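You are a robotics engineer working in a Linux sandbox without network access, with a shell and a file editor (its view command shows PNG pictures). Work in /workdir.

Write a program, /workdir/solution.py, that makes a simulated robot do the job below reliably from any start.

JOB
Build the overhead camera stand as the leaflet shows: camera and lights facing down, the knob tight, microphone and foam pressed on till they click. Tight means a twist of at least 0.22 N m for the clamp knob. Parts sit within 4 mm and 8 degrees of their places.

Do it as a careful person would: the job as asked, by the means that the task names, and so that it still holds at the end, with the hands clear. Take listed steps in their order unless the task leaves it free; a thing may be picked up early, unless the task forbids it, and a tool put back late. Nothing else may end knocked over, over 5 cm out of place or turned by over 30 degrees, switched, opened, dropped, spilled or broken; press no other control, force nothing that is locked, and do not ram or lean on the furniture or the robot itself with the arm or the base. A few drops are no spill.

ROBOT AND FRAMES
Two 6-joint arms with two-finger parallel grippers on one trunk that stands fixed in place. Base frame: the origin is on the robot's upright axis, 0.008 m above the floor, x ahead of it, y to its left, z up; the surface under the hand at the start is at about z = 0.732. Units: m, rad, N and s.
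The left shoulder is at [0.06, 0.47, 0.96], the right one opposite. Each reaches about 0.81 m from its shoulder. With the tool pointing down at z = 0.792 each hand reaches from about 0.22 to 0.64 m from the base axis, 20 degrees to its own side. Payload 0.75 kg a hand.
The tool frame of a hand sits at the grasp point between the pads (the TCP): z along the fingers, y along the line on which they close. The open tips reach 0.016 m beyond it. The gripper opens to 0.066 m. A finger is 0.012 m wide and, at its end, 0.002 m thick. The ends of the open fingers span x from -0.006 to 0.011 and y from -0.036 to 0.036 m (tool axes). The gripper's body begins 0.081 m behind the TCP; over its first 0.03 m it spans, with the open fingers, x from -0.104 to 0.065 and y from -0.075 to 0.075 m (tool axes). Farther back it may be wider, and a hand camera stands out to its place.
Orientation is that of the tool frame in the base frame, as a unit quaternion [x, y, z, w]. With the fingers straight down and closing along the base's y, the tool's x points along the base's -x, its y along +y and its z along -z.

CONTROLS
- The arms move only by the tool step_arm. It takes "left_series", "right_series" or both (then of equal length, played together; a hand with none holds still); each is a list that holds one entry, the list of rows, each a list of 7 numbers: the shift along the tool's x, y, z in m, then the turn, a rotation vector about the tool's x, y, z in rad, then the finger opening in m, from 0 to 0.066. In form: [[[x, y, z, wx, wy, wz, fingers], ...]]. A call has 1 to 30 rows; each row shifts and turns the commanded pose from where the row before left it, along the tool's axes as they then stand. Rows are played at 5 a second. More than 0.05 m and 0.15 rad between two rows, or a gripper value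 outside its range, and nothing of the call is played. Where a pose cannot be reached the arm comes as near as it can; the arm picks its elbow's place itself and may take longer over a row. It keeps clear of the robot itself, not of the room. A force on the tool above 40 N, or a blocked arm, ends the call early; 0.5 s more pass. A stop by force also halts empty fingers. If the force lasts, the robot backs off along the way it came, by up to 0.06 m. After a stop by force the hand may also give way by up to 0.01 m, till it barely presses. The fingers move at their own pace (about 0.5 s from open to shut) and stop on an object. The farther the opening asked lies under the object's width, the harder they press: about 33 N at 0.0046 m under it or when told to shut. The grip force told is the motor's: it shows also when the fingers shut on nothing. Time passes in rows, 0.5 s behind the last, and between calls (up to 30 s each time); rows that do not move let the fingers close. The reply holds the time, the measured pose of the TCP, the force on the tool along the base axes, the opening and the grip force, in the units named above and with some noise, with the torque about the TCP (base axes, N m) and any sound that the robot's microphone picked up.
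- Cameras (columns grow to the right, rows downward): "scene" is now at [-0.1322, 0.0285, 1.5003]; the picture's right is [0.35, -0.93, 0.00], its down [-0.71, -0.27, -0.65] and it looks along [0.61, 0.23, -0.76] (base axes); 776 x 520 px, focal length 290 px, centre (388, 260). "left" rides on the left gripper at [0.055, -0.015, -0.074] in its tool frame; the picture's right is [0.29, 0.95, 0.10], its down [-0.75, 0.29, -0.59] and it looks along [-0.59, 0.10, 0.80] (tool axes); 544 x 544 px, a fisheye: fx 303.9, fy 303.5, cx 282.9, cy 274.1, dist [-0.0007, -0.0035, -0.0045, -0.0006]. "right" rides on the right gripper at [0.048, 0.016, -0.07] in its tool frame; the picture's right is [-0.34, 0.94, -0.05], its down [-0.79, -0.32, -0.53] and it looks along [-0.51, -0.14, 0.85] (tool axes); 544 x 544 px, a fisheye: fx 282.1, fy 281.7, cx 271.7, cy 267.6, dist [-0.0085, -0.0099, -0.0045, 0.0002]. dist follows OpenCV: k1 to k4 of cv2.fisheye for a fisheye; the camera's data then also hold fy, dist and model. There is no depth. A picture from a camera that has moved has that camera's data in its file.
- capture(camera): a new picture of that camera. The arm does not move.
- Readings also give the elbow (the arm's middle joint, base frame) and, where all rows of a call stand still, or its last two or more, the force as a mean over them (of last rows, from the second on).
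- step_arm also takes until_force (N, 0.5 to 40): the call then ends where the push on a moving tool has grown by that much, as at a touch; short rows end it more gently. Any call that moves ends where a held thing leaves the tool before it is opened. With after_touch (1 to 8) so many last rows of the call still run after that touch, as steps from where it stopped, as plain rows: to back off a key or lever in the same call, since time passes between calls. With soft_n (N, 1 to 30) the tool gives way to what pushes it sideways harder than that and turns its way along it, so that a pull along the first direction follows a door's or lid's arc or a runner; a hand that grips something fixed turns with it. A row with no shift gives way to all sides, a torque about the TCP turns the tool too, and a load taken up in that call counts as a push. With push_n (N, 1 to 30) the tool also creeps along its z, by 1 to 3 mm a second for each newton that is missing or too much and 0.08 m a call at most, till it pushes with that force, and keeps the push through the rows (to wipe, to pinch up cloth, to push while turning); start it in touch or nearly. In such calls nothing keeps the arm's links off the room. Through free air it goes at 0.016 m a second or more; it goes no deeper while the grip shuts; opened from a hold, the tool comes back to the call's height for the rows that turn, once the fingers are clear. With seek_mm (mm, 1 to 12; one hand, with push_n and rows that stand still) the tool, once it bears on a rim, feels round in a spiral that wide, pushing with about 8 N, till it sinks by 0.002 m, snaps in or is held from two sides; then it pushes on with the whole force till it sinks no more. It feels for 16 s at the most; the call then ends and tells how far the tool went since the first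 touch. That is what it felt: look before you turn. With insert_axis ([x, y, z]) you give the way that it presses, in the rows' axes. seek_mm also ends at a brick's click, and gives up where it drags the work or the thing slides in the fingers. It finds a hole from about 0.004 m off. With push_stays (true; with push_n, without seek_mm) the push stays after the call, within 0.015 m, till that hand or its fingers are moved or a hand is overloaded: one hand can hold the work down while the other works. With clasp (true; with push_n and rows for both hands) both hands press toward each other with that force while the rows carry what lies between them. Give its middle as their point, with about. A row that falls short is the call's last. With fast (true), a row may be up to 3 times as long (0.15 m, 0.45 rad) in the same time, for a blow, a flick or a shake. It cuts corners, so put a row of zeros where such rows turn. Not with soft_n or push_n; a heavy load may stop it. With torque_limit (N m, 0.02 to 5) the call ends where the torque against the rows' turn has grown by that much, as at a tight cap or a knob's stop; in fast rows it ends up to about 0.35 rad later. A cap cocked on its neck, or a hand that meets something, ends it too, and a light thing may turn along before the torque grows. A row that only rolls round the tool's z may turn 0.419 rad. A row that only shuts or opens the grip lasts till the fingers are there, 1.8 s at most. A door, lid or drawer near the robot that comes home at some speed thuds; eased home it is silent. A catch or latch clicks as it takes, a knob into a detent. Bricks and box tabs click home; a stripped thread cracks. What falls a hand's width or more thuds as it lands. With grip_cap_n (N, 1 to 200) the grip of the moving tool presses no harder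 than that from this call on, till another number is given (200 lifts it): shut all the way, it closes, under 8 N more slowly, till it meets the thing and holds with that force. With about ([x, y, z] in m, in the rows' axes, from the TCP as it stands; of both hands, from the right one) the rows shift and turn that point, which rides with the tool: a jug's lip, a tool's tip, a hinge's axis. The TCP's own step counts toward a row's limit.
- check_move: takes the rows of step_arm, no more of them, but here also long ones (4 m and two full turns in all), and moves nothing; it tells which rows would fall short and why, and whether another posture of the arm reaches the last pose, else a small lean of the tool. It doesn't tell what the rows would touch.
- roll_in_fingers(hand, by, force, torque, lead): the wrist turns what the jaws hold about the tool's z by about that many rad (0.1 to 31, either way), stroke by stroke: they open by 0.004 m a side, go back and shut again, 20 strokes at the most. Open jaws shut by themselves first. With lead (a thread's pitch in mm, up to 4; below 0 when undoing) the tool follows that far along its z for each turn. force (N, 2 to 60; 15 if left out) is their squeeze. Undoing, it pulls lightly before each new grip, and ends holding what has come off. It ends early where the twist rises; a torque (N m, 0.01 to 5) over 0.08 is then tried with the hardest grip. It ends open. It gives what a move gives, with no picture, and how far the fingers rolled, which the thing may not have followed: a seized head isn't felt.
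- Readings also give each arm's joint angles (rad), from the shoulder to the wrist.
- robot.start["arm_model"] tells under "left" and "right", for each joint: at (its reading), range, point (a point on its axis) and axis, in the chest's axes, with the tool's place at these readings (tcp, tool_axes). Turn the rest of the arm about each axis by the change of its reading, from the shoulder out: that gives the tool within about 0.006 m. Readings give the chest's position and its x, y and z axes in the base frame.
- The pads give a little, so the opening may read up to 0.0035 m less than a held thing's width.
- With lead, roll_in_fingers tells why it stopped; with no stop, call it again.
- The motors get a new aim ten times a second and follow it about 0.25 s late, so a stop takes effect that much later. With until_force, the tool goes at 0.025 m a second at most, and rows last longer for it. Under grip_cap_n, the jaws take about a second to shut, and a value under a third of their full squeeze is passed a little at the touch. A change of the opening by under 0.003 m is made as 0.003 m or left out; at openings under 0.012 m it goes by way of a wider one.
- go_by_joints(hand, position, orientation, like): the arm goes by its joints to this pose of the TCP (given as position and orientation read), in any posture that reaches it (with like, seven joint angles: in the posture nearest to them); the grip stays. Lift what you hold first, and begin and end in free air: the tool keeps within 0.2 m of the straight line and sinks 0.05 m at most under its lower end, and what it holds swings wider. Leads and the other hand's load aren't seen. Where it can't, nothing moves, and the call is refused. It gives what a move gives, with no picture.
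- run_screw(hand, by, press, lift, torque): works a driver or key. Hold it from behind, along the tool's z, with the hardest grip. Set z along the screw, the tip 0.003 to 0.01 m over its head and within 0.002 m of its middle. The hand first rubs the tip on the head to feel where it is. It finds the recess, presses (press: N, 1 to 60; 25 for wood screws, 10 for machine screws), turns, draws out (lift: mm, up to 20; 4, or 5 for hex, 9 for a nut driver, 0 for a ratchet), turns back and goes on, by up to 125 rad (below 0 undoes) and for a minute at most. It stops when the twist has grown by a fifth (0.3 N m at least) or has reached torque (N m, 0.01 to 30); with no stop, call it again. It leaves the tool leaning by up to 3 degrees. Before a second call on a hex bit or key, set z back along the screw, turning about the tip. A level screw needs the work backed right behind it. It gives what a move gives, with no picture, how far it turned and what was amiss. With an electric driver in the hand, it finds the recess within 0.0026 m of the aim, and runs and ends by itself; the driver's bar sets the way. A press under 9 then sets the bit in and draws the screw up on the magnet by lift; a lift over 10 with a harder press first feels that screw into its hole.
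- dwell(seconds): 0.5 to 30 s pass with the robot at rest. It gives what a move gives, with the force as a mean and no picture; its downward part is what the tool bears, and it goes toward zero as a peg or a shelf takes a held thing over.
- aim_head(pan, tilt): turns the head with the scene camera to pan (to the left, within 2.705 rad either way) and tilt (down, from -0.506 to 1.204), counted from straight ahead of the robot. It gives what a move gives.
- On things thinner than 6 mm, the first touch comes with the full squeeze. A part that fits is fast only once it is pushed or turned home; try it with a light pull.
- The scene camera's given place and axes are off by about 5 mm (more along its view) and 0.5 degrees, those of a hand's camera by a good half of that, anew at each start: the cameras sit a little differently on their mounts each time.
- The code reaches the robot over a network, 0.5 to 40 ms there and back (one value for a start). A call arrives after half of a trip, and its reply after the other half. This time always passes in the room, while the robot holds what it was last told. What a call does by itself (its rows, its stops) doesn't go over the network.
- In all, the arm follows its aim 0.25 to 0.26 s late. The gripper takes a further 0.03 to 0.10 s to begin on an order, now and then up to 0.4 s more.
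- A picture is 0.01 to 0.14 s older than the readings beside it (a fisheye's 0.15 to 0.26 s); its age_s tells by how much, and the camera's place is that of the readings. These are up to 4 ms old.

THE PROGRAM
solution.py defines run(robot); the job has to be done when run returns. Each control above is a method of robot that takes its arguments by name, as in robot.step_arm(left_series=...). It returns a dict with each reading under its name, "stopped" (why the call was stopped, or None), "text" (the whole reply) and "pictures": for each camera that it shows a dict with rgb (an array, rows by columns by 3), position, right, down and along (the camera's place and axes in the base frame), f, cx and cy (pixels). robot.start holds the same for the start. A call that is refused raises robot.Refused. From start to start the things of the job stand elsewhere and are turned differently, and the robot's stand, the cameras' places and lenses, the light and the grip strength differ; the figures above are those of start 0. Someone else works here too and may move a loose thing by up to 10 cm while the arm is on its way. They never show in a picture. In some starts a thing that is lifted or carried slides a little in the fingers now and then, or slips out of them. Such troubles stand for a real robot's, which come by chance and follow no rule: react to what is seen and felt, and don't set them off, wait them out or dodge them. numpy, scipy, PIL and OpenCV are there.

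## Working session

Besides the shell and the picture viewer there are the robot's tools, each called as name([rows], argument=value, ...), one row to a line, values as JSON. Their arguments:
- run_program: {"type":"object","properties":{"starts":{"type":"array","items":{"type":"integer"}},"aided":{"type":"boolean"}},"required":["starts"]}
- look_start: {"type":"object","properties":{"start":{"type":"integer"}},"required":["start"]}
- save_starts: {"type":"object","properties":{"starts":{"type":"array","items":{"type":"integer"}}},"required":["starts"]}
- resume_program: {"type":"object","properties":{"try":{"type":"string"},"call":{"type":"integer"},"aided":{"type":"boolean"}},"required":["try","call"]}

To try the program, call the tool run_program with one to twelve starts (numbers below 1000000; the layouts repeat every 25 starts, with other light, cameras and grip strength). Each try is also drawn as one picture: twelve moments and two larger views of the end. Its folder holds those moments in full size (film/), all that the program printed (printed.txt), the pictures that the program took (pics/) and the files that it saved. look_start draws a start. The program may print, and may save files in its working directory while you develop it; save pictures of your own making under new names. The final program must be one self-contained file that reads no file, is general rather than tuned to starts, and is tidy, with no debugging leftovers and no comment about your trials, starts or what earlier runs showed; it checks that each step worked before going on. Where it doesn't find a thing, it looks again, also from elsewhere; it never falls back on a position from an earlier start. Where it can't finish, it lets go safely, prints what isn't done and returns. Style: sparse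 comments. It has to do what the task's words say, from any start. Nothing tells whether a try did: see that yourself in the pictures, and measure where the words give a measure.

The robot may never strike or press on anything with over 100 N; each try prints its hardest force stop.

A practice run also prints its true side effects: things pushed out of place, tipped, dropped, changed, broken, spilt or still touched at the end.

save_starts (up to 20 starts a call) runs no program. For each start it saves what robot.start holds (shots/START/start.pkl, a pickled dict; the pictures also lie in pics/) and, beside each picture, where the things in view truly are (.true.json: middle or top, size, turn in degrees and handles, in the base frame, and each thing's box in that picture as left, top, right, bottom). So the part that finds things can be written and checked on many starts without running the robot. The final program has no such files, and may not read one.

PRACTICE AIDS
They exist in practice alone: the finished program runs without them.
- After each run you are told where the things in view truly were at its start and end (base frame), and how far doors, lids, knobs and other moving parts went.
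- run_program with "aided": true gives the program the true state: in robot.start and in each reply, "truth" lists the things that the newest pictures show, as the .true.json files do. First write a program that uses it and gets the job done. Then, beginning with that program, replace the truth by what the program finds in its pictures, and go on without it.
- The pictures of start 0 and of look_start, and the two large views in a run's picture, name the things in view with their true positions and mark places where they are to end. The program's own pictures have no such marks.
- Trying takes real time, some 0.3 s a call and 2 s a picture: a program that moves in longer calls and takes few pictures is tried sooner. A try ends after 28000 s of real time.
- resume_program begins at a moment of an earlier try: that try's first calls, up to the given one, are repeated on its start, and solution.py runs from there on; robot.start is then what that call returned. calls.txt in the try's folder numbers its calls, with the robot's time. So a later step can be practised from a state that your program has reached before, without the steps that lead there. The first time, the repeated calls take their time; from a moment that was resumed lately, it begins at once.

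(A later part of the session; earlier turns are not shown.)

```bash
cd /workdir && cat src/d_view.py src/e_arm.py
```

```text
# ---------------------------------------------------------------- pictures

def camera_pose(picture):
    axes = np.stack([picture["right"], picture["down"], picture["along"]], 1)
    return pose(Rotation.from_matrix(axes).as_matrix(), picture["position"])


class Match:
    """A shape's pose in a camera's frame, with the share of its edges and colours that were found there."""

    def __init__(self, M, score=0.0, count=0, information=None):
        self.M, self.score, self.count, self.information, self.surprise = M, score, count, information, 0.0


class Head:
    name, q = "scene", None

    def __init__(self):
        self.mount, self.white = None, np.ones(3)

    def eye(self, _):
        return self.mount


class View:
    def __init__(self, picture, camera):
        self.camera, self.q, self.lens = camera, camera.q, picture.get("dist")
        self.focal = np.array([picture["f"], picture.get("fy", picture["f"])])
        self.centre = np.array([picture["cx"], picture["cy"]])
        self.image = cv2.GaussianBlur(picture["rgb"].astype(np.float32), (0, 0), 0.7)
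        self.size = np.array(self.image.shape[1::-1])
        self.fingers = [] if self.q is None else placed(finger_shape(camera.width).solids, inv(camera.mount))
        self.blockers = self.fingers
        self.grains = {}

    @property
    def pose(self):
        return self.camera.eye(self.q)

    def balance(self, uv):
        """Takes the camera's colour cast from places that are mostly grey."""
        pixels = self.sample(uv[None])[0].clip(1)
        self.camera.white = np.median(pixels / pixels.mean(1, keepdims=True), 0)

    def tints(self):
        """How well each pixel shows each of the colours, from 0 to 1."""
        rgb = self.image / self.camera.white.astype(np.float32)
        red, green, blue = np.moveaxis(np.log(rgb + 7), 2, 0)
        warm, gold, hue, light = red - green, green - blue, red - blue, np.log(rgb.mean(2) + 1)
        light += 1.2 * hue - np.median(np.r_[4.8, light[(hue > 0.3) & (hue < 0.8) & (light > 4)]])
        grey = ramp(np.minimum(warm, gold), -0.25, -0.12)
        return np.dstack([grey * ramp(hue, 0.8, 0.55) * ramp(light, 0.2, -0.1),
                          grey * ramp(hue, 0.38, 0.24) * ramp(light, -0.1, 0.12),
                          ramp(warm, 0.75, 1.05), ramp(warm, 0.36, 0.52) * ramp(warm, 1.3, 1.05) * ramp(gold, 0.1, 0.25),
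                          ramp(gold, 0.58, 0.8) * ramp(abs(warm - 0.22), 0.4, 0.27),
                          ramp(warm, -0.05, -0.22) * ramp(gold, 0, 0.2), ramp(gold, -0.12, -0.28)])

    def project(self, P):
        if self.lens is None:
            return P[..., :2] / np.maximum(P[..., 2:], 1e-3) * self.focal + self.centre
        r = np.hypot(P[..., 0], P[..., 1])
        t = np.arctan2(r, P[..., 2])
        bent = t * np.polyval([*self.lens[::-1], 1], t * t)
        return P[..., :2] * (bent / np.maximum(r, 1e-9))[..., None] * self.focal + self.centre

    def ray(self, uv):
        d = (uv - self.centre) / self.focal
        r = np.maximum(norm(d, axis=-1, keepdims=True), 1e-9)
        t = np.arctan(r) if self.lens is None else r / np.polyval([*self.lens[::-1], 1], r * r)
        return np.concatenate([d / r * np.sin(t), np.cos(t)], -1) @ self.pose[:3, :3].T

    def inside(self, uv):
        within = (uv > 4).all(-1) & (uv < self.size - 5).all(-1)
        return within if self.lens is None else within & (norm((uv - self.centre) / self.focal, axis=-1) < 0.95)

    def sample(self, uv, image=None, mode=cv2.INTER_CUBIC):
        uv = uv.astype(np.float32)
        return cv2.remap(self.image if image is None else image, uv[..., 0], uv[..., 1], mode,
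                         borderMode=cv2.BORDER_REPLICATE)

    def shows(self, P):
        return self.inside(self.project(P)) & (P[:, 2] > 0.01) & ~hidden(self.blockers, np.zeros(3), P, 0.7 * MM)

    def edges(self, shape, M):
        """The visible edge samples, their places in the picture and their normals there."""
        e = shape.seen_from(inv(M)[:3, 3])
        e = e[self.shows(apply(M, e[:, :3]))]
        uv = self.project(apply(M, e[:, :3]))
        return e, uv, unit(self.project(apply(M, e[:, :3] + 1e-4 * e[:, 3:6])) - uv)[:, ::-1] * [1, -1]

    def crossings(self, e, uv, normal, reach):
        """The three clearest edges across each sample: their offsets in pixels and their weights."""
        offsets = np.arange(-reach - 3, reach + 4)
        along = normal[:, None, ::-1] * [-1, 1]
        profile = sum(self.sample(uv[:, None] + offsets[:, None] * normal[:, None] + k * along)
                      for k in (-1.5, 0, 1.5)) / 3
        light = np.maximum(profile.mean(2), 0)
        ridge = 1.3 * np.maximum(2 * light[:, 2:-2] - light[:, :-4] - light[:, 4:], 0)
        change = np.where(e[:, 12:13] > 0, ridge, norm(profile[:, 3:-1] - profile[:, 1:-3], axis=2))
        a, b, c = change[:, :-2], change[:, 1:-1], change[:, 2:]
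        place = offsets[3:-3] + np.clip((a - c) / np.minimum(2 * (a - 2 * b + c), -1e-6), -0.5, 0.5)
        contrast = (b / (5 + 0.06 * light[:, 3:-3])) ** 2
        weight = ((b > a) & (b >= c)) * contrast / (1 + contrast) * np.sqrt(b / (b.max(1, keepdims=True) + 1e-6))
        best = np.argsort(-weight, 1)[:, :3]
        return np.take_along_axis(place, best, 1), np.take_along_axis(weight, best, 1)

    def slopes(self, M, points, normal):
        P = apply(M, points)
        uv = self.project(P)
        g = np.stack([((self.project(P + 1e-5 * axis) - uv) * normal).sum(1) for axis in M[:3, :3].T], 1) / 1e-5
        return uv, np.c_[g, np.cross(points, g)]

    def fit(self, shape, M, expected, doubt, reaches):
        """Pulls the shape's edges onto the picture's, against a prior pose with covariance doubt."""
        prior = np.linalg.inv(doubt)
        for reach in reaches:
            e, start, normal = self.edges(shape, M)
            if len(e) < 6:
                return Match(M)
            offsets, weights = self.crossings(e, start, normal, reach)
            for spread in reach * np.array([0.6, 0.45, 0.3, 0.3]):
                uv, J = self.slopes(M, e[:, :3], normal)
                misses = offsets - ((uv - start) * normal).sum(1)[:, None]
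                trust = weights * np.exp(-0.5 * (misses / spread) ** 2)
                pick = np.arange(len(e)), trust.argmax(1)
                W = trust[pick] / (1.5 * spread) ** 2
                H = J.T @ (J * W[:, None])
                M = M @ step(np.linalg.solve(H + prior, J.T @ (W * misses[pick]) + prior @ gap(M, expected)))
        score = trust[pick].mean() * min(1, 0.4 + 0.8 * self.agreement(shape, M)[0])
        return Match(M, score, len(e), H * 60 / (60 + len(e)))

    def spots(self, shape, M):
        """The visible colour spots: their places in the picture, their colours and their weights."""
        s, eye = shape.spots, inv(M)[:3, 3]
        facing = (unit(eye - s[:, :3]) * s[:, 3:6]).sum(1)
        seen = (facing > 0.25) & self.shows(apply(M, s[:, :3])) & ~hidden(shape.solids, eye, s[:, :3] + MM * s[:, 3:6], 0)
        return self.project(apply(M, s[seen, :3])), s[seen, 6].astype(int), facing[seen]

    def agreement(self, shape, M, shifts=np.zeros((1, 2))):
        uv, colours, weights = self.spots(shape, M)
        u, v = np.clip(uv + shifts[:, None] + 0.5, 0, self.size - 1).astype(int).T
        glare = self.image[v, u, 1] > 240
        return (weights @ np.maximum(self.tints[v, u, colours[:, None]], 0.6 * glare) + 0.4) / (weights.sum() + 0.5)

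    def directions(self, blur):
        """The picture's edges as doubled-angle vectors."""
        if blur not in self.grains:
            image = cv2.GaussianBlur(self.image, (0, 0), 0.6 * blur)
            scale = (24 + 0.32 * image.mean(2, keepdims=True)) / blur ** 0.5
            gx, gy = cv2.Sobel(image, -1, 1, 0) / scale, cv2.Sobel(image, -1, 0, 1) / scale
            xx, yy, xy = (gx * gx).sum(2), (gy * gy).sum(2), (gx * gy).sum(2)
            grain = np.dstack([xx - yy, 2 * xy]) / (1 + xx + yy)[..., None]
            self.grains[blur] = cv2.GaussianBlur(grain, (0, 0), 1.2 * blur)
        return self.grains[blur]

    def slide(self, shape, M, reach, blur=1):
        """Shifts the shape across the picture to where its edges and colours agree best."""
        e, uv, n = (a[::max(1, len(a) // 150)] for a in self.edges(shape, M))
        if len(e) < 6:
            return Match(M)
        marks = 2 * blur * np.arange(-(reach // (2 * blur)), reach // (2 * blur) + 1)
        shifts = np.stack(np.meshgrid(marks, marks), -1).reshape(-1, 2)
        found = self.sample(uv + shifts[:, None], self.directions(blur), cv2.INTER_NEAREST)
        scores = found.reshape(len(shifts), -1) @ np.c_[n[:, 0] ** 2 - n[:, 1] ** 2, 2 * n[:, 0] * n[:, 1]].ravel()
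        scores = scores / (len(e) + 8) * (0.3 + 0.7 * self.agreement(shape, M, shifts))
        middle = apply(M, e[:, :3].mean(0))
        J = (self.project(middle + 1e-5 * np.eye(3)) - self.project(middle)).T / 1e-5
        return Match(moved(M, np.linalg.pinv(J) @ shifts[scores.argmax()]), scores.max(), len(e))


# ---------------------------------------------------------------- arms

AXES = (2, 1, 1, 2, 1, 2)
LINKS = np.array([(0, 0, 0), (0, 0, 0), (0.05955, 0, 0.3), (0, 0, 0.3), (0, 0, 0), (0, 0, 0), (0, 0, 0.1998)])
LOWEST = np.array([-3.04, -1.8, 0.42, -3.04, -1.8, -3.04])
HIGHEST = np.array([3.04, 1.2, 3.0, 3.04, 2.17, 3.04])
DOWN = pose(np.diag([-1.0, 1, -1]))
WIDEST = 0.066
JERKINESS = np.array([1.0, 1.3, 2.2, 0.9, 1.3, 1.2]) * 1e-3
STIFFNESS = np.array([100, 300, 230, 30, 50, 30])
PLAY = np.array([(0, 6), (0, 0), (9, 7.5), (0, 2.7), (3, 2.3), (0, 4)]) * 1e-3     # each joint's sag and dead band
PLAY_PER_REACH = np.outer(np.arange(6) == 1, [0.045, 0.027])


def chain(root, q):
    """The frames of the six joints and of the tool."""
    frames = [root]
    for j, axis in enumerate(AXES):
        frames.append(frames[-1] @ moved(turn(axis, q[..., j]), LINKS[j]))
    return frames[1:] + [frames[-1] @ pose(p=LINKS[6])]


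def solve_chain(T):
    """Joint angles for tool poses given from the shoulder: [..., wrist bent down or up, joint]."""
    upper, fore, kink = norm(LINKS[2]), norm(LINKS[3]), np.arctan2(LINKS[2, 0], LINKS[2, 2])
    wrist = apply(T, -LINKS[6])
    cosine = ((wrist ** 2).sum(-1) - upper ** 2 - fore ** 2) / (2 * upper * fore)
    bend = np.arccos(np.clip(cosine, -1, 1))
    q0, q2 = heading(wrist), bend + kink
    q1 = (np.arctan2(norm(wrist[..., :2], axis=-1), wrist[..., 2]) - kink
          - np.arctan2(fore * np.sin(bend), upper + fore * np.cos(bend)))
    M = turn(1, -q1 - q2) @ turn(2, -q0) @ T
    q = np.stack([q0, q1, q2, heading(M[..., 2]), np.arccos(np.clip(M[..., 2, 2], -1, 1)),
                  np.arctan2(M[..., 2, 1], -M[..., 2, 0])], -1)
    return np.stack([q, wrap(q * [1, 1, 1, 1, -1, 1] + [0, 0, 0, np.pi, 0, np.pi])], -2)


def strain(q):
    """How awkward a posture is; infinite where the arm can't work in it."""
    room = np.minimum(q - LOWEST, HIGHEST - q).min(-1)
    cost = (np.maximum(0.9 - q[..., 2], 0) / 0.3) ** 2 + (np.maximum(0.55 - abs(q[..., 4]), 0) / 0.2) ** 2
    cost = cost + (np.maximum(0.2 - room, 0) / 0.12) ** 2 + (q[..., 3] / 2.2) ** 4
    return np.where((room > 0.04) & (abs(q[..., 4]) > 0.18), cost, np.inf)


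class Arm:
    def __init__(self, robot, name, side):
        self.robot, self.name, self.side = robot, name, side
        self.shoulder = pose(p=[0.06, 0.47 * side, 0.96])
        self.home = np.array([-0.1 * side, -0.45, 1.85, 0, 1.5, 0])
        self.sounds = ""
        self.read(robot.start)
        self.command, self.opening = self.q.copy(), WIDEST
        self.rated_mount = inv(self.rated(self.q)) @ camera_pose(robot.start["pictures"][name])
        self.offsets = np.zeros(6)
        self.root, self.slack, self.mount = self.shoulder.copy(), np.eye(4), self.rated_mount.copy()
        self.own_play, self.play_doubt = PLAY.copy(), np.tile(np.diag([3e-3, 1.5e-3]) ** 2, (6, 1, 1))
        self.held, self.firm, self.white = None, True, np.ones(3)

    def read(self, reply):
        q = np.array(reply[self.name + "_joint angles"])[[0, 1, 3, 4, 5, 6]]
        self.q = q * [-self.side, 1, 1, -self.side, 1, -self.side]
        self.width, self.force = reply[self.name + "_width"], np.array(reply[self.name + "_wrist_force"])
        self.torque, self.reply = np.array(reply[self.name + "_ft_torque"]), reply
        self.sounds += str(reply.get("heard", ""))

    def play(self, q):
        return (self.own_play + PLAY_PER_REACH * norm(chain(np.eye(4), q)[3][:2, 3])).T

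    def rated(self, q):
        return chain(self.shoulder, q)[-1]

    def frames(self, q):
        frames = chain(self.root, q + self.offsets)
        return frames[:-1] + [frames[-1] @ self.slack]

    @property
    def pose(self):
        return self.frames(self.q)[-1]

    def eye(self, q):
        return self.frames(q)[-1] @ self.mount

    def postures(self, T):
        return solve_chain(inv(self.root) @ T @ inv(self.slack)) - self.offsets

    def joints(self, T, near):
        both = self.postures(T)
        both = near + wrap(both - near)
        return both[abs(both - near).sum(1).argmin()]

    def twists(self, point):
        """How each joint shifts a point of the hand and turns it, in the base's axes."""
        return np.array([np.r_[np.cross(F[:3, a], point - F[:3, 3]), F[:3, a]]
                         for F, a in zip(self.frames(self.q), AXES)]).T

    def line(self, q, T, pitch=0.01):
        """The joint angles along the straight way from posture q to pose T."""
        start = self.frames(q)[-1]
        d = gap(start, T)
        count = int(np.ceil(max(norm(d[:3]) / pitch, norm(d[3:]) / min(0.1, 8 * pitch), 1e-3)))
        path = [q]
        for k in range(count):
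            path.append(self.joints(start @ step(d * (k + 1) / count), path[-1]))

    def send(self, commands, opening=None, **options):
        self.opening = self.opening if opening is None else float(np.clip(opening, 0, WIDEST))
        poses = self.rated(np.vstack([self.command, commands]))
        rows = [gap(A, B).tolist() + [self.opening] for A, B in zip(poses, poses[1:])]
        for first in range(0, len(rows), 30):
            self.read(self.robot.step_arm(**{self.name + "_series": [rows[first:first + 30]]}, **options))
            self.command = commands[:first + 30][-1].copy()
            if self.reply["stopped"] or "out of reach" in self.reply["text"]:
                reason = self.reply["stopped"] or "out of reach"
                self.resync()
                raise Trouble(f"the {self.name} arm stopped: {reason}")

    def resync(self):
        """Gives the arm a known aim that holds it where it is without straining."""
        self.command = self.q - self.play(self.q)[0]
        T = self.rated(self.command)
        like = np.insert(self.command * [-self.side, 1, 1, -self.side, 1, -self.side], 2, 0)
        try:
            self.read(self.robot.go_by_joints(hand=self.name, position=T[:3, 3].tolist(), like=like.tolist(),
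                                              orientation=Rotation.from_matrix(T[:3, :3]).as_quat().tolist()))
        except self.robot.Refused:
            self.play_doubt[:, 0, 0] += 0.01 ** 2

    def set_fingers(self, opening, force=200):
        self.send(np.array([self.command] * 2), opening, grip_cap_n=force)

    def travel(self, stops, speed=1.0):
        """Moves briskly through joint postures."""
        stops = np.vstack([self.command, np.array(stops) - self.play(stops[-1])[0]])
        fine = np.vstack([np.linspace(a, b, 40, endpoint=False) for a, b in zip(stops, stops[1:])] + [stops[-1]])
        T = self.rated(fine)
        D = inv(T[:-1]) @ T[1:]
        effort = np.max([norm(D[:, :3, 3], axis=1) / 0.045, norm(rotvec(D[:, :3, :3]), axis=1) / 0.14,
                         abs(np.diff(fine, axis=0)).max(1) / 0.2], 0)
        along = np.r_[0, np.cumsum(effort / speed + 1e-9)]
        count = int(along[-1] + 3)
        pace = np.minimum(1, np.minimum(np.arange(count) / 2 + 0.5, np.arange(count)[::-1] / 3 + 1 / 6))
        marks = np.cumsum(pace) / pace.sum() * along[-1]
        self.play_doubt[:, 0, 0] = np.maximum(self.play_doubt[:, 0, 0], 2.5e-3 ** 2)
        self.own_play += 0.2 * (PLAY - self.own_play)
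        self.send(np.array([np.interp(marks, along, joint) for joint in fine.T]).T)
        self.resync()

    def follow(self, path, free=True, **options):
        """Plays a slow joint path, leading each joint by its friction. In free air the friction is learned."""
        if (path[1:] < LOWEST - 0.01).any() or (path[1:] > HIGHEST + 0.01).any():
            raise Trouble(f"the {self.name} arm can't reach there")
        before, ways = self.q, []
        for k in range(len(path) - 1):
            ahead = path[k + 1:] - path[k]
            first = ahead[(abs(ahead) > 7e-4).argmax(0), range(6)]
            ways.append(np.where(abs(first) > 7e-4, np.sign(first), ways[-1] if ways else 0))
        ways = np.array([0.8 * ways[0]] + ways)
        sag, band = self.play(path[-1])
        self.send(path - sag + ways * band, **options)
        for j in np.flatnonzero(ways[-1] * free):
            way, stuck = ways[-1, j], abs(self.q[j] - before[j]) < 7e-4
            P, h = self.play_doubt[j], np.array([1, -way])
            P[0, 0] += (1.2e-3 if stuck else 0.7e-3) ** 2
            gain = P @ h / (h @ P @ h + JERKINESS[j] ** 2)
            self.own_play[j] += gain * np.clip(self.q[j] - path[-1, j] - stuck * way * 5e-4, -0.012, 0.012)
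            P -= np.outer(gain, h @ P)

    def glide(self, T, speed=0.05, free=True):
        path = self.line(self.q, T, speed / 5)
        self.follow(np.vstack([path[:-1], 0.25 * path[-2] + 0.75 * path[-1], path[-1]]), free)

    def push(self, point, force):
        """Loads the soft joints so that a point of the hand presses with about this force and no other."""
        sag, band = self.play(self.q)
        lead = self.twists(point)[:3].T @ force / STIFFNESS
        self.send(np.linspace(self.command, self.q - sag + lead + np.clip(3 * lead, -band, band), 4)[1:])

    def error(self, T, point):
        """The shift of a point of the hand and the turn that would bring the tool to T, in the base's axes."""
        now = self.pose
        return np.r_[apply(T, point) - apply(now, point), rotvec(T[:3, :3] @ now[:3, :3].T)]

    def settle(self, T, point, across, up, twist, tries=8):
        """Nudges the fewest and finest joints that bring a point of the hand within the tolerances."""
        weight = 1 / np.array([across, across, up, twist, twist, twist])
        for _ in range(tries):
            error = self.error(T, point) * weight
            if max(norm(error[:2]), abs(error[2]), norm(error[3:])) < 1:
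                return True
            J = self.twists(apply(self.pose, point)) * weight[:, None]
            choices = []
            for used in list(itertools.product((0, 1), repeat=6))[1:]:
                A = J * used
                dq = np.linalg.solve(A.T @ A + np.eye(6) / 0.05 ** 2, A.T @ error)
                dq = np.sign(dq) * np.maximum(abs(dq), 1e-3) * used
                choices.append((((error - J @ dq) ** 2).sum() + ((A * JERKINESS) ** 2).sum(), dq))
            dq = min(choices, key=lambda choice: choice[0])[1]
            self.follow(np.linspace(self.q, self.q + dq, 2 + int(abs(dq).max() / 0.015)))
        return False
```

```bash
cd /workdir && cat src/f_world.py src/g_space.py src/h_plan.py
```

```text
# ---------------------------------------------------------------- what is known

class Thing:
    def __init__(self, name, kind):
        self.name, self.kind = name, kind
        self.parent, self.local, self.shape, self.size = None, None, None, 1.0
        self.tried = []

    @property
    def known(self):
        return self.local is not None and (not isinstance(self.parent, Thing) or self.parent.known)

    @property
    def pose(self):
        return self.local if self.parent is None else self.parent.pose @ self.local

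    @property
    def middle(self):
        return apply(self.pose, self.shape.middle)

    @property
    def twins(self):
        """The turns of the part that make no difference."""
        centre = pose(p=self.shape.middle * Z)
        return centre @ self.kind.twins @ inv(centre)

    def rests(self):
        """The rotations in which the part can lie, the steadiest first."""
        pieces = self.shape.corners
        centre = np.average([piece.mean(0) for piece in pieces], 0, [ConvexHull(piece).volume for piece in pieces])
        planes = np.unique(ConvexHull(self.shape.points).equations.round(6), axis=0)
        heights = -(planes[:, :3] @ centre + planes[:, 3])
        steady = (depth_in([planes], centre + heights[:, None] * planes[:, :3]) > -1e-5) & (heights < 3 * heights.min())
        ups = []
        for up in -planes[steady, :3][np.argsort(heights[steady])]:
            if all(angle(self.kind.twins[:, :3, :3] @ up, other).min() > 0.3 for other in ups):
                ups.append(up)
        return [swing(up, Z) for up in ups] if self.kind.seat else [np.eye(3)]

    def mistrust(self, grasp):
        """A cost on grasps like those that were tried already."""
        return sum(1.5 * np.exp(-((self.twins @ T - grasp)[:, :3] ** 2 @ [5, 5, 5, 1e4]).sum(1).min()) for T in self.tried)

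    def around(self, point, R):
        """The pose with this rotation that has the part's middle at the point."""
        return pose(R, point - R @ self.shape.middle)

    def rides_on(self, other):
        return self is other or self.parent is other or isinstance(self.parent, Thing) and self.parent.rides_on(other)


def doubt_of(shift, spin):
    return np.diag(np.r_[np.broadcast_to(shift, 3), np.broadcast_to(spin, 3)] ** 2)


SLACK = doubt_of(0.6 * MM, 0.0025)


class World:
    """A Kalman filter over the arms' errors, the kit's scale and the things' poses on their parents."""

    def __init__(self, robot, arms, things):
        self.robot, self.arms, self.things, self.head = robot, arms, things, Head()
        keys = [(arm, field) for arm in arms for field in ("offsets", "root", "slack", "mount")]
        keys += [(self.head, "mount")] + [(thing, "local") for thing in things]
        self.slot = {key: slice(6 * i + 1, 6 * i + 7) for i, key in enumerate(keys)}
        self.P = np.zeros((6 * len(keys) + 1,) * 2)
        self.P[0, 0] = 0.03 ** 2
        self.scale, self.drawn_scale, self.table_height = 0.97, None, 0.74
        self.last_seen = {arm: arm.q for arm in arms}
        for arm in arms:
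            self.add((arm, "offsets"), doubt_of([0.02, 0.01, 0.012], [0.045, 0.035, 0.03]))
            self.add((arm, "root"), doubt_of(1.5 * MM, 0.002))
            self.add((arm, "slack"), SLACK)
            self.add((arm, "mount"), doubt_of(2.6 * MM, 0.006))
        self.redraw()

    def add(self, key, doubt):
        self.P[self.slot[key], self.slot[key]] += doubt

    def redraw(self):
        self.drawn_scale = self.scale
        for thing in self.things:
            thing.shape = Shape(self.scale * thing.size, thing.kind.pitch)
            thing.kind.draw(thing.shape)
            thing.shape.finish()

    def put(self, thing, T, doubt, parent=None):
        """Forgets what was known of a thing and starts from pose T."""
        for arm in self.arms:
            arm.held = thing if arm is parent else None if arm.held is thing else arm.held
        thing.parent, thing.local = parent, T if parent is None else inv(parent.pose) @ T
        slot = self.slot[thing, "local"]
        self.P[slot], self.P[:, slot] = 0, 0
        self.loosen(thing, doubt)

    def loosen(self, thing, doubt, pivot=None):
        A = adjoint(pose(p=thing.shape.middle if pivot is None else pivot))
        self.add((thing, "local"), A @ doubt @ A.T)

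    def effect(self, owner, frame):
        """How the state moves an arm's tool or a thing, as a step in the axes of frame."""
        J, back = np.zeros((6, len(self.P))), inv(frame)
        while isinstance(owner, Thing):
            J[:, self.slot[owner, "local"]] = adjoint(back @ owner.pose)
            owner = owner.parent
        if owner in self.arms:
            frames = owner.frames(owner.q)
            J[:, self.slot[owner, "offsets"]] = np.array([adjoint(back @ F)[:, 3 + a] for F, a in zip(frames, AXES)]).T
            J[:, self.slot[owner, "root"]] = adjoint(back @ owner.root)
            J[:, self.slot[owner, "slack"]] = adjoint(back @ frames[-1])
        return J

    def aim_head(self, pan, tilt):
        self.robot.aim_head(pan=pan, tilt=tilt)
        self.head.mount = None
        self.add((self.head, "mount"), doubt_of([0.005, 0.005, 0.01], 0.009))
        return self.capture(self.head)

    def capture(self, arm):
        picture = self.robot.capture(camera=arm.name)["pictures"][arm.name]
        if arm is self.head:
            arm.mount = camera_pose(picture) if arm.mount is None else arm.mount
            return View(picture, arm)
        finer = solve_chain(inv(arm.shoulder) @ camera_pose(picture) @ inv(arm.rated_mount))
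        finer = finer[abs(finer - arm.q).max(1).argmin()]
        if abs(finer - arm.q).max() < 0.02:
            arm.q = finer
        kept = np.exp(-norm((arm.q - self.last_seen[arm]) * [2, 2, 2, 1, 1, 1]))
        slot = self.slot[arm, "slack"]
        self.P[slot] *= kept
        self.P[:, slot] *= kept
        self.P[slot, slot] += (1 - kept ** 2) * SLACK
        arm.slack, self.last_seen[arm] = step(kept * gap(np.eye(4), arm.slack)), arm.q
        return View(picture, arm)

    def solids(self, leave_out=()):
        return [s for t in self.things if t.known and t not in leave_out
                for s in placed(t.shape.solids, t.pose)]

    def obscure(self, view, thing):
        """Tells the view what may hide the thing."""
        others = [s for arm in self.arms if arm is not view.camera for s in arm_solids(arm, arm.q)]
        view.blockers = view.fingers + placed(self.solids([thing]) + others, inv(view.pose))

    def expect(self, view, thing):
        """Where a fresh view should show the thing, how that depends on the state, and its covariance."""
        T, camera = thing.pose, view.pose
        M = inv(camera) @ T
        J = self.effect(thing, T) - self.effect(view.camera, T)
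        J[:, self.slot[view.camera, "mount"]] = -adjoint(inv(M))
        J[:3, 0] = inv(M)[:3, 3]
        M[:3, 3] *= self.drawn_scale / self.scale
        self.obscure(view, thing)
        return M, J, J @ self.P @ J.T + doubt_of(0.02 * MM, 1e-4)

    def match(self, view, thing):
        M, _, S = self.expect(view, thing)
        e, _, normal = view.edges(thing.shape, M)
        if len(e) < 6:
            return Match(M)
        slopes = view.slopes(M, e[:, :3], normal)[1]
        spread = np.sqrt(np.percentile(((slopes @ S) * slopes).sum(1), 85))
        tries = [(M, (3, 2, 2))]
        if spread > 1:
            tries.append((M, (7, 4, 3, 2)))
        if spread > 2.5:
            start = view.slide(thing.shape, M, int(min(3 * spread, 60))).M
            tries += [(start, (4, 3, 2)), (start, (11, 7, 4, 3, 2))]
        matches = [view.fit(thing.shape, start, M, S, reaches) for start, reaches in tries]
        for match in matches:
            d = gap(M, match.M)
            match.surprise = d @ np.linalg.solve(S, d)
        return max(matches, key=lambda match: match.score * min(1, match.count / len(e)) - 0.002 * match.surprise)

    def absorb(self, view, thing, match):
        M, J, S = self.expect(view, thing)
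        self.update(J, S, gap(M, match.M), match.information)

    def update(self, J, S, change, information):
        gain = self.P @ J.T @ np.linalg.inv(S)
        self.P -= gain @ (S - np.linalg.inv(np.linalg.inv(S) + information)) @ gain.T
        self.P = (self.P + self.P.T) / 2
        dx = gain @ change
        self.scale *= 1 + dx[0]
        for (owner, field), slot in self.slot.items():
            value = getattr(owner, field)
            if value is not None:
                setattr(owner, field, value + dx[slot] if field == "offsets" else value @ step(dx[slot]))
        if abs(self.scale / self.drawn_scale - 1) > 0.002:
            self.redraw()

    def sight_fingers(self, view):
        """Corrects the camera's place on its hand by the look of the fingers."""
        arm, shape = view.camera, finger_shape(view.camera.width)
        M, J = inv(arm.mount), np.zeros((6, len(self.P)))
        J[:, self.slot[arm, "mount"]] = -adjoint(arm.mount)
        S = J @ self.P @ J.T + doubt_of(0.1 * MM, 0.001)
        view.blockers = []
        match = max((view.fit(shape, start, M, S, reaches) for start in (M, view.slide(shape, M, 30).M)
                     for reaches in ((4, 3, 2), (16, 10, 6, 3, 2))), key=lambda match: match.score)
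        view.blockers = view.fingers
        if match.score > 0.4:
            self.update(J, S, gap(M, match.M), match.information / 4)
        return match


def arm_solids(arm, q):
    """The arm's hand and forearm as convex solids in the base frame."""
    frames = arm.frames(q)
    hand, forearm = finger_shape(arm.width), Shape(1)
    for limits in (((-22, 22), (-75, 75), (-108, -80)), ((20, 66), (-26, 26), (-98, -62)),
                   ((-104, -20), (-22, 22), (-140, -96)), ((-30, 30), (-30, 30), (-230, -108))):
        hand.solid(list(itertools.product(*limits)))
    forearm.solid(list(itertools.product((-30, 30), (-30, 30), (-30, 300))))
    return placed(hand.solids, frames[-1]) + placed(forearm.solids, frames[2])


# ---------------------------------------------------------------- free space

@functools.lru_cache(64)
def hand_balls(opening):
    """Balls that cover the hand, as rows of centre and radius in the tool's frame."""
    finger = []
    for z in (15.6, 11, 5, -2, -10, -19, -30):
        u = (16 - z) / 46
        finger += [(x, y, z, 0.4 + 1.5 * u) for x in np.linspace(-1.3 - 16 * u, 8.4 + 9 * u, 3)
                   for y in (0.4 + 4 * u, 1.6 + 20 * u)]
    finger += [(x, 14, z, 15) for x in (-12, 2, 17) for z in (-46, -66)]
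    balls = [(x, k * (y + opening / MM / 2), z, r) for x, y, z, r in finger for k in (-1, 1)]
    balls += [(x, y, -95, 20) for x in (-10, 10) for y in range(-63, 64, 21)]
    balls += [(x, y, z, r) for x, z, r in ((53, -76, 18), (33, -88, 16), (-86, -115, 24), (-52, -125, 24))
              for y in (-12, 12)]
    balls += [(0, 0, z, 38) for z in (-130, -165, -200)]
    return np.array(balls) * MM


def load_balls(thing, local):
    points = thing.shape.edges[:, :3]
    points = points[np.unique((points / 0.008).round(), axis=0, return_index=True)[1]]
    return np.c_[apply(local, points), np.full(len(points), 2 * MM)]


def slab(x, y, z):
    return np.unique(ConvexHull(list(itertools.product(x, y, z))).equations.round(7), axis=0)


ROOM = [slab((-0.4, 0.2), (-0.8, 0.8), (0, 0.92)), slab((-1, 2), (0.71, 1), (0, 2))]
LEVERS = np.array([3, 3, 3, 1, 1, 0.7])
LIFTS = np.array([(0, -a, b, 0, (a - b) / 2, 0) for a, b in ((0.12, 0), (0.25, 0), (0.3, 0.3), (0.45, 0.15), (0.75, 0.4))])


class Space:
    """What one arm has to keep clear of just now."""

    def __init__(self, world, arm, leave_out=(), alone=False):
        self.arm, self.floor = arm, world.table_height
        self.groups = [(t.middle, t.shape.radius, placed(t.shape.solids, t.pose)) for t in world.things
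                       if t.known and not t.rides_on(arm) and t not in leave_out]
        self.groups.append((np.zeros(3), 9, ROOM))
        for other in world.arms:
            if other is not arm and not alone:
                self.groups.append((other.frames(other.q)[3][:3, 3], 0.32, arm_solids(other, other.q)))

    def clearance(self, centres, radii, worth=1):
        points = centres.reshape(-1, 3)
        room = np.minimum(points[:, 2] - self.floor, 0.1)
        for middle, radius, solids in self.groups:
            near = np.flatnonzero(((points - middle) ** 2).sum(1) < (radius + 0.065) ** 2)
            for some in np.array_split(near, 1 + len(near) // 8000) if len(near) else ():
                room[some] = np.minimum(room[some], -depth_in(solids, points[some]))
        return ((room.reshape(centres.shape[:-1]) - radii) * worth).min(-1)

    def around_hand(self, T, opening):
        """The hand's clearance, that of its bulky parts counting for less."""
        balls = hand_balls(opening)
        return self.clearance(apply(T, balls[:, :3]), balls[:, 3], np.where(balls[:, 3] > 0.01, 0.3, 1))

    def around_forearm(self, q):
        return self.clearance(apply(self.arm.frames(q)[2], np.outer(np.linspace(0.05, 0.27, 6), Z)), 0.038)

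    def around_arm(self, q):
        """The clearance of the hand, its load and the forearm in each posture."""
        arm, balls = self.arm, hand_balls(self.arm.width)
        if arm.held:
            balls = np.vstack([balls, load_balls(arm.held, arm.held.local)])
        return np.minimum(self.clearance(apply(arm.frames(q)[-1], balls[:, :3]), balls[:, 3]), self.around_forearm(q))

    def route(self, goal, margin=0.028):
        """Joint postures that lead to the goal through free space."""
        arm, start = self.arm, self.arm.q
        ends = self.around_arm(np.array([start, goal]))
        ends = np.minimum(0.65 * ends, ends - 4e-5 / margin)

        def is_free(a, b):
            q = np.linspace(a, b, 2 + int(norm((b - a) * LEVERS) / 0.08))
            away = norm((q[:, None] - [start, goal]) * LEVERS, axis=2)
            return (self.around_arm(q) > np.minimum((ends + 1.5 * margin * np.maximum(away - 0.25, 0)).min(1), margin)).all()

        stops = [start, goal]
        for q in (start, goal):
            T = arm.frames(q)[-1]
            backed = [arm.joints(moved(T, up * Z - back * T[:3, 2]), q)
                      for back, up in ((0.04, 0), (0.09, 0), (0.15, 0), (0, 0.04), (0, 0.1), (0.05, 0.05),
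                                       (0.08, 0.08 * T[2, 2]), (0.16, 0.12 * T[2, 2]))]
            stops += backed + [p + lift for p in (q, backed[1]) for lift in LIFTS]
        for u in (0.25, 0.5, 0.75):
            between = start + u * (goal - start)
            stops += [between + lift for lift in LIFTS] + [np.r_[arm.home[:3], between[3:]]]
        stops = np.vstack([stops[:2], np.clip(stops[2:], LOWEST + 0.05, HIGHEST - 0.05)])
        lengths = norm((stops[:, None] - stops) * LEVERS, axis=2)
        queue, reached = [(0, 0, [0])], set()
        while queue:
            _, gone, way = heapq.heappop(queue)
            if way[-1] in reached or len(way) > 1 and not is_free(*stops[way[-2:]]):
                continue
            if way[-1] == 1:
                return stops[way[1:]]
            reached.add(way[-1])
            for i, length in enumerate(gone + 0.3 + lengths[way[-1]]):
                heapq.heappush(queue, (length + lengths[i, 1], length, way + [i]))
        if margin > 0.005:
            return self.route(goal, margin / 2.5)
        raise Trouble(f"no free way for the {self.arm.name} arm")

    def lookouts(self, point, distance, elevation=55 * DEG, bearing=None):
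        """Postures from which the hand's camera sees a point, the best first."""
        arm = self.arm
        outward = heading(point - arm.shoulder[:3, 3])
        far, high, side, roll, lean = (a.ravel() for a in np.meshgrid(
            distance * np.array([1, 1.25, 1.6, 2.1]), np.arange(10, 86, 15) * DEG, np.arange(-80, 81, 20) * DEG,
            np.array([0, -50, 50, -100, 100, -150, 150]) * DEG, np.array([12, 24]) * DEG))
        T = turn(2, outward + side) @ turn(1, high - np.pi / 2) @ DOWN
        eyes = point - far[:, None] * T[:, :3, 2]
        T = T @ turn(2, roll) @ turn(1, lean)
        T = moved(T, eyes - apply(T, arm.mount[:3, 3]))
        q = arm.postures(T)
        cost = 4 * np.log(far / distance) + ((high - elevation) / 0.4) ** 2
        cost += (side / 1.5) ** 2 if bearing is None else (wrap(outward + side - bearing) / 0.4) ** 2
        cost = (cost[:, None] + 0.5 * strain(q) + 0.35 * abs(q - arm.q).max(-1)).ravel()
        order = np.argsort(cost)[:np.isfinite(cost).sum()]
        solids = [s for middle, radius, group in self.groups for s in group if depth_in([s], point[None])[0] < -0.02]
        for some in np.array_split(order, 1 + len(order) // 30) if len(order) else ():
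            postures = q.reshape(-1, 6)[some]
            yield from postures[(self.around_arm(postures) > 0.025) & ~hidden(solids, point, eyes[some // 2], 4 * MM)]


# ---------------------------------------------------------------- grasps

GAPS = np.array([14, 10, 7]) * MM       # how much wider than a part the fingers open, from roomy to tight
HOVERS = np.array([22, 15, 9]) * MM     # how high above a place a part is brought before it is lowered
SKEWS = np.array([0, -15, 15, -30, 30]) * DEG


class Grasp:
    """The tool's pose in a part's frame, with the part's width between the fingers."""

    def __init__(self, T, width, cost=0.0, firm=True):
        self.T, self.width, self.cost, self.firm = T, width, cost, firm
        self.openings = np.minimum(width + GAPS, WIDEST)

    def fits(self, thing):
        balls = np.vstack([hand_balls(self.openings[0]), hand_balls(self.width + (1.5 if self.firm else 7) * MM)])
        return (depth_in(thing.shape.solids, apply(self.T, balls[:, :3])) + balls[:, 3]).max() < 0


def grasps_of(thing, scale, rough):
    """The pinches of a part at every lean of the hand. Rough ones are skewed and serve only to carry it."""
    grasps, kind = [], thing.kind
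    for rank, (middle, axis, width, beyond) in enumerate(kind.grips):
        for y, skewed in itertools.product((axis, -axis)[:1 + kind.sides % 2], SKEWS if rough and kind.keyed else [0]):
            upright = pose(p=np.array(middle) * scale * MM) @ turn(2, skewed) @ pose(np.c_[np.cross(y, -Z), y, -Z])
            back = pose(p=np.array([-3.5, 0, beyond - 16 - 11 * abs(skewed)]) * MM)
            tools = upright @ turn(1, np.arange(-180, 180, 7.5) * DEG) @ back
            grasps += [Grasp(T, width * scale * MM * (1 + 0.7 * abs(skewed)), 0.6 * rank + 6 * abs(skewed), not skewed)
                       for T in tools]
    return grasps


class Place:
    """A pose of a part, with what it costs each arm to have it there in each grasp."""

    def __init__(self, thing, T, rise=0.0, drop=0.0, cost=0.0):
        self.T, self.rise, self.drop, self.cost = T, rise, drop, cost
        self.poses = T @ thing.twins

    def rate(self, arm, grasps, floor):
        """Costs by grasp, twin and wrist posture, leaving obstacles aside."""
        tools = self.poses @ np.array([grasp.T for grasp in grasps])[:, None]
        lean = angle(tools[..., :3, 2], -Z)
        usable = lean < np.where(tools[..., 2, 3] - floor > 0.08, 95 * DEG, 62 * DEG)
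        usable &= norm(apply(tools, -LINKS[6]) - arm.shoulder[:3, 3], axis=-1) < 0.605
        cost = np.full(lean.shape + (2,), np.inf, np.float32)
        T = tools[usable]
        q, above = arm.postures(T), arm.postures(moved(T, (self.rise + HOVERS[0]) * Z))
        cost[usable] = (np.maximum(strain(q), 0.7 * strain(above)) + (lean[usable, None] / (32 * DEG)) ** 2
                        + np.where(abs(q - above).max(-1) < 1, 0, np.inf))
        return cost

    def room(self, space, tools, opening, hover):
        """The hand's clearance at the place and on its ways in and out."""
        tools = moved(tools, self.drop * Z)
        ways = [tools @ pose(p=-u * hover * Z) for u in (0, 1, 2.2)]
        ways += [moved(tools, u * (self.rise - self.drop + hover) * Z) for u in (0.5, 1)]
        return space.around_hand(np.array(ways), opening).min(0)

    def crowding(self, space, grasp, twins):
        """What the obstacles add to those costs."""
        tools = self.poses[twins] @ grasp.T
        roomy, tight = (self.room(space, tools, grasp.openings[k], HOVERS[k]) for k in (0, -1))
        tight = np.minimum(tight, 0.3 * space.around_forearm(space.arm.postures(tools)[:, 0]))
        cost = 3 * np.exp(-np.maximum(tight, -MM) / (1.5 * MM)) + 1.5 * np.exp(-np.maximum(roomy, 0) / (2 * MM))
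        return np.where(tight > -MM, cost, np.inf)


class Stance:
    """One way of having a part at a place: the arm, its grasp and posture, and the part's pose."""

    def __init__(self, place, space, grasp, twin, branch, cost):
        self.place, self.arm, self.grasp, self.twin, self.cost = place, space.arm, grasp, twin, cost
        self.T = place.poses[twin]
        tool = self.T @ grasp.T
        self.q = self.arm.postures(tool)[branch]
        self.opening, self.hover = max(itertools.product(grasp.openings, HOVERS), key=lambda pair: (
            min(place.room(space, tool, *pair), 2.5 * MM) + 0.1 * sum(pair)))


class Planner:
    """Finds the cheapest chain of grasps that brings a part to one of its goals, by way of other places."""

    REGRIP = 5.0

    def __init__(self, world, thing, goals, stops=(), lift=0.0, rough=False):
        self.thing, self.spaces = thing, {arm: Space(world, arm, [thing], alone=True) for arm in world.arms}
        grasps = grasps_of(thing, world.scale, rough)
        self.holder = thing.parent if thing.parent in world.arms else None
        if self.holder:
            grasps.append(Grasp(inv(thing.local), self.holder.width + 1.5 * MM, np.inf, self.holder.firm))
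        self.holds = list(itertools.product(world.arms, grasps))
        self.places = [*goals, *stops] + ([] if self.holder else [Place(thing, thing.pose, lift)])
        self.goals = len(goals)
        self.tables = [np.concatenate([place.rate(arm, grasps, world.table_height) for arm in world.arms])
                       for place in self.places]
        self.best = np.array([table.min((1, 2)) for table in self.tables])
        self.best[:self.goals, [not grasp.firm for _, grasp in self.holds]] = np.inf
        self.effort = np.array([grasp.cost + thing.mistrust(grasp.T) for grasp in grasps] * 2)
        self.checked, self.stances = set(), []

    def chain(self):
        """The cheapest list of (place, hold) by the present costs."""
        extra = np.array([place.cost for place in self.places])
        taking = self.best + self.effort
        remaining = np.where(np.arange(len(self.places)) < self.goals, extra, np.inf)
        for _ in range(4):
            holding = (self.best + remaining[:, None]).min(0)
            remaining[self.goals:] = (extra + self.REGRIP + (taking + holding).min(1))[self.goals:]
        holding = (self.best + remaining[:, None]).min(0)
        links, place = [], len(self.places) - 1
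        if self.holder:
            hold = max(i for i, (arm, _) in enumerate(self.holds) if arm is self.holder)
            place, total = (self.best[:, hold] + remaining).argmin(), holding[hold]
            links.append((place, hold))
        else:
            total = remaining[place] - self.REGRIP
        while np.isfinite(total) and place >= self.goals:
            hold = (taking[place] + holding).argmin()
            links.append((place, hold))
            place = (self.best[:, hold] + remaining).argmin()
            links.append((place, hold))
        return links, total

    def solve(self):
        """Checks the cheapest chains for obstacles till one stands, and returns its cost."""
        while True:
            links, total = self.chain()
            if not np.isfinite(total):
                return total
            if self.checked.issuperset(links):
                for p, h in links:
                    (arm, grasp), choice = self.holds[h], divmod(self.tables[p][h].argmin(), 2)
                    self.stances.append(Stance(self.places[p], self.spaces[arm], grasp, *choice, self.best[p, h]))
                return total
            for p, h in set(links) - self.checked:
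                (arm, grasp), costs = self.holds[h], self.tables[p][h]
                twins = np.flatnonzero(np.isfinite(costs).any(1))
                costs[twins] += self.places[p].crowding(self.spaces[arm], grasp, twins)[:, None]
                self.best[p, h] = costs.min()
                self.checked.add((p, h))
                if np.isfinite(grasp.cost) and not grasp.fits(self.thing):
                    self.best[:, h] = np.inf
```

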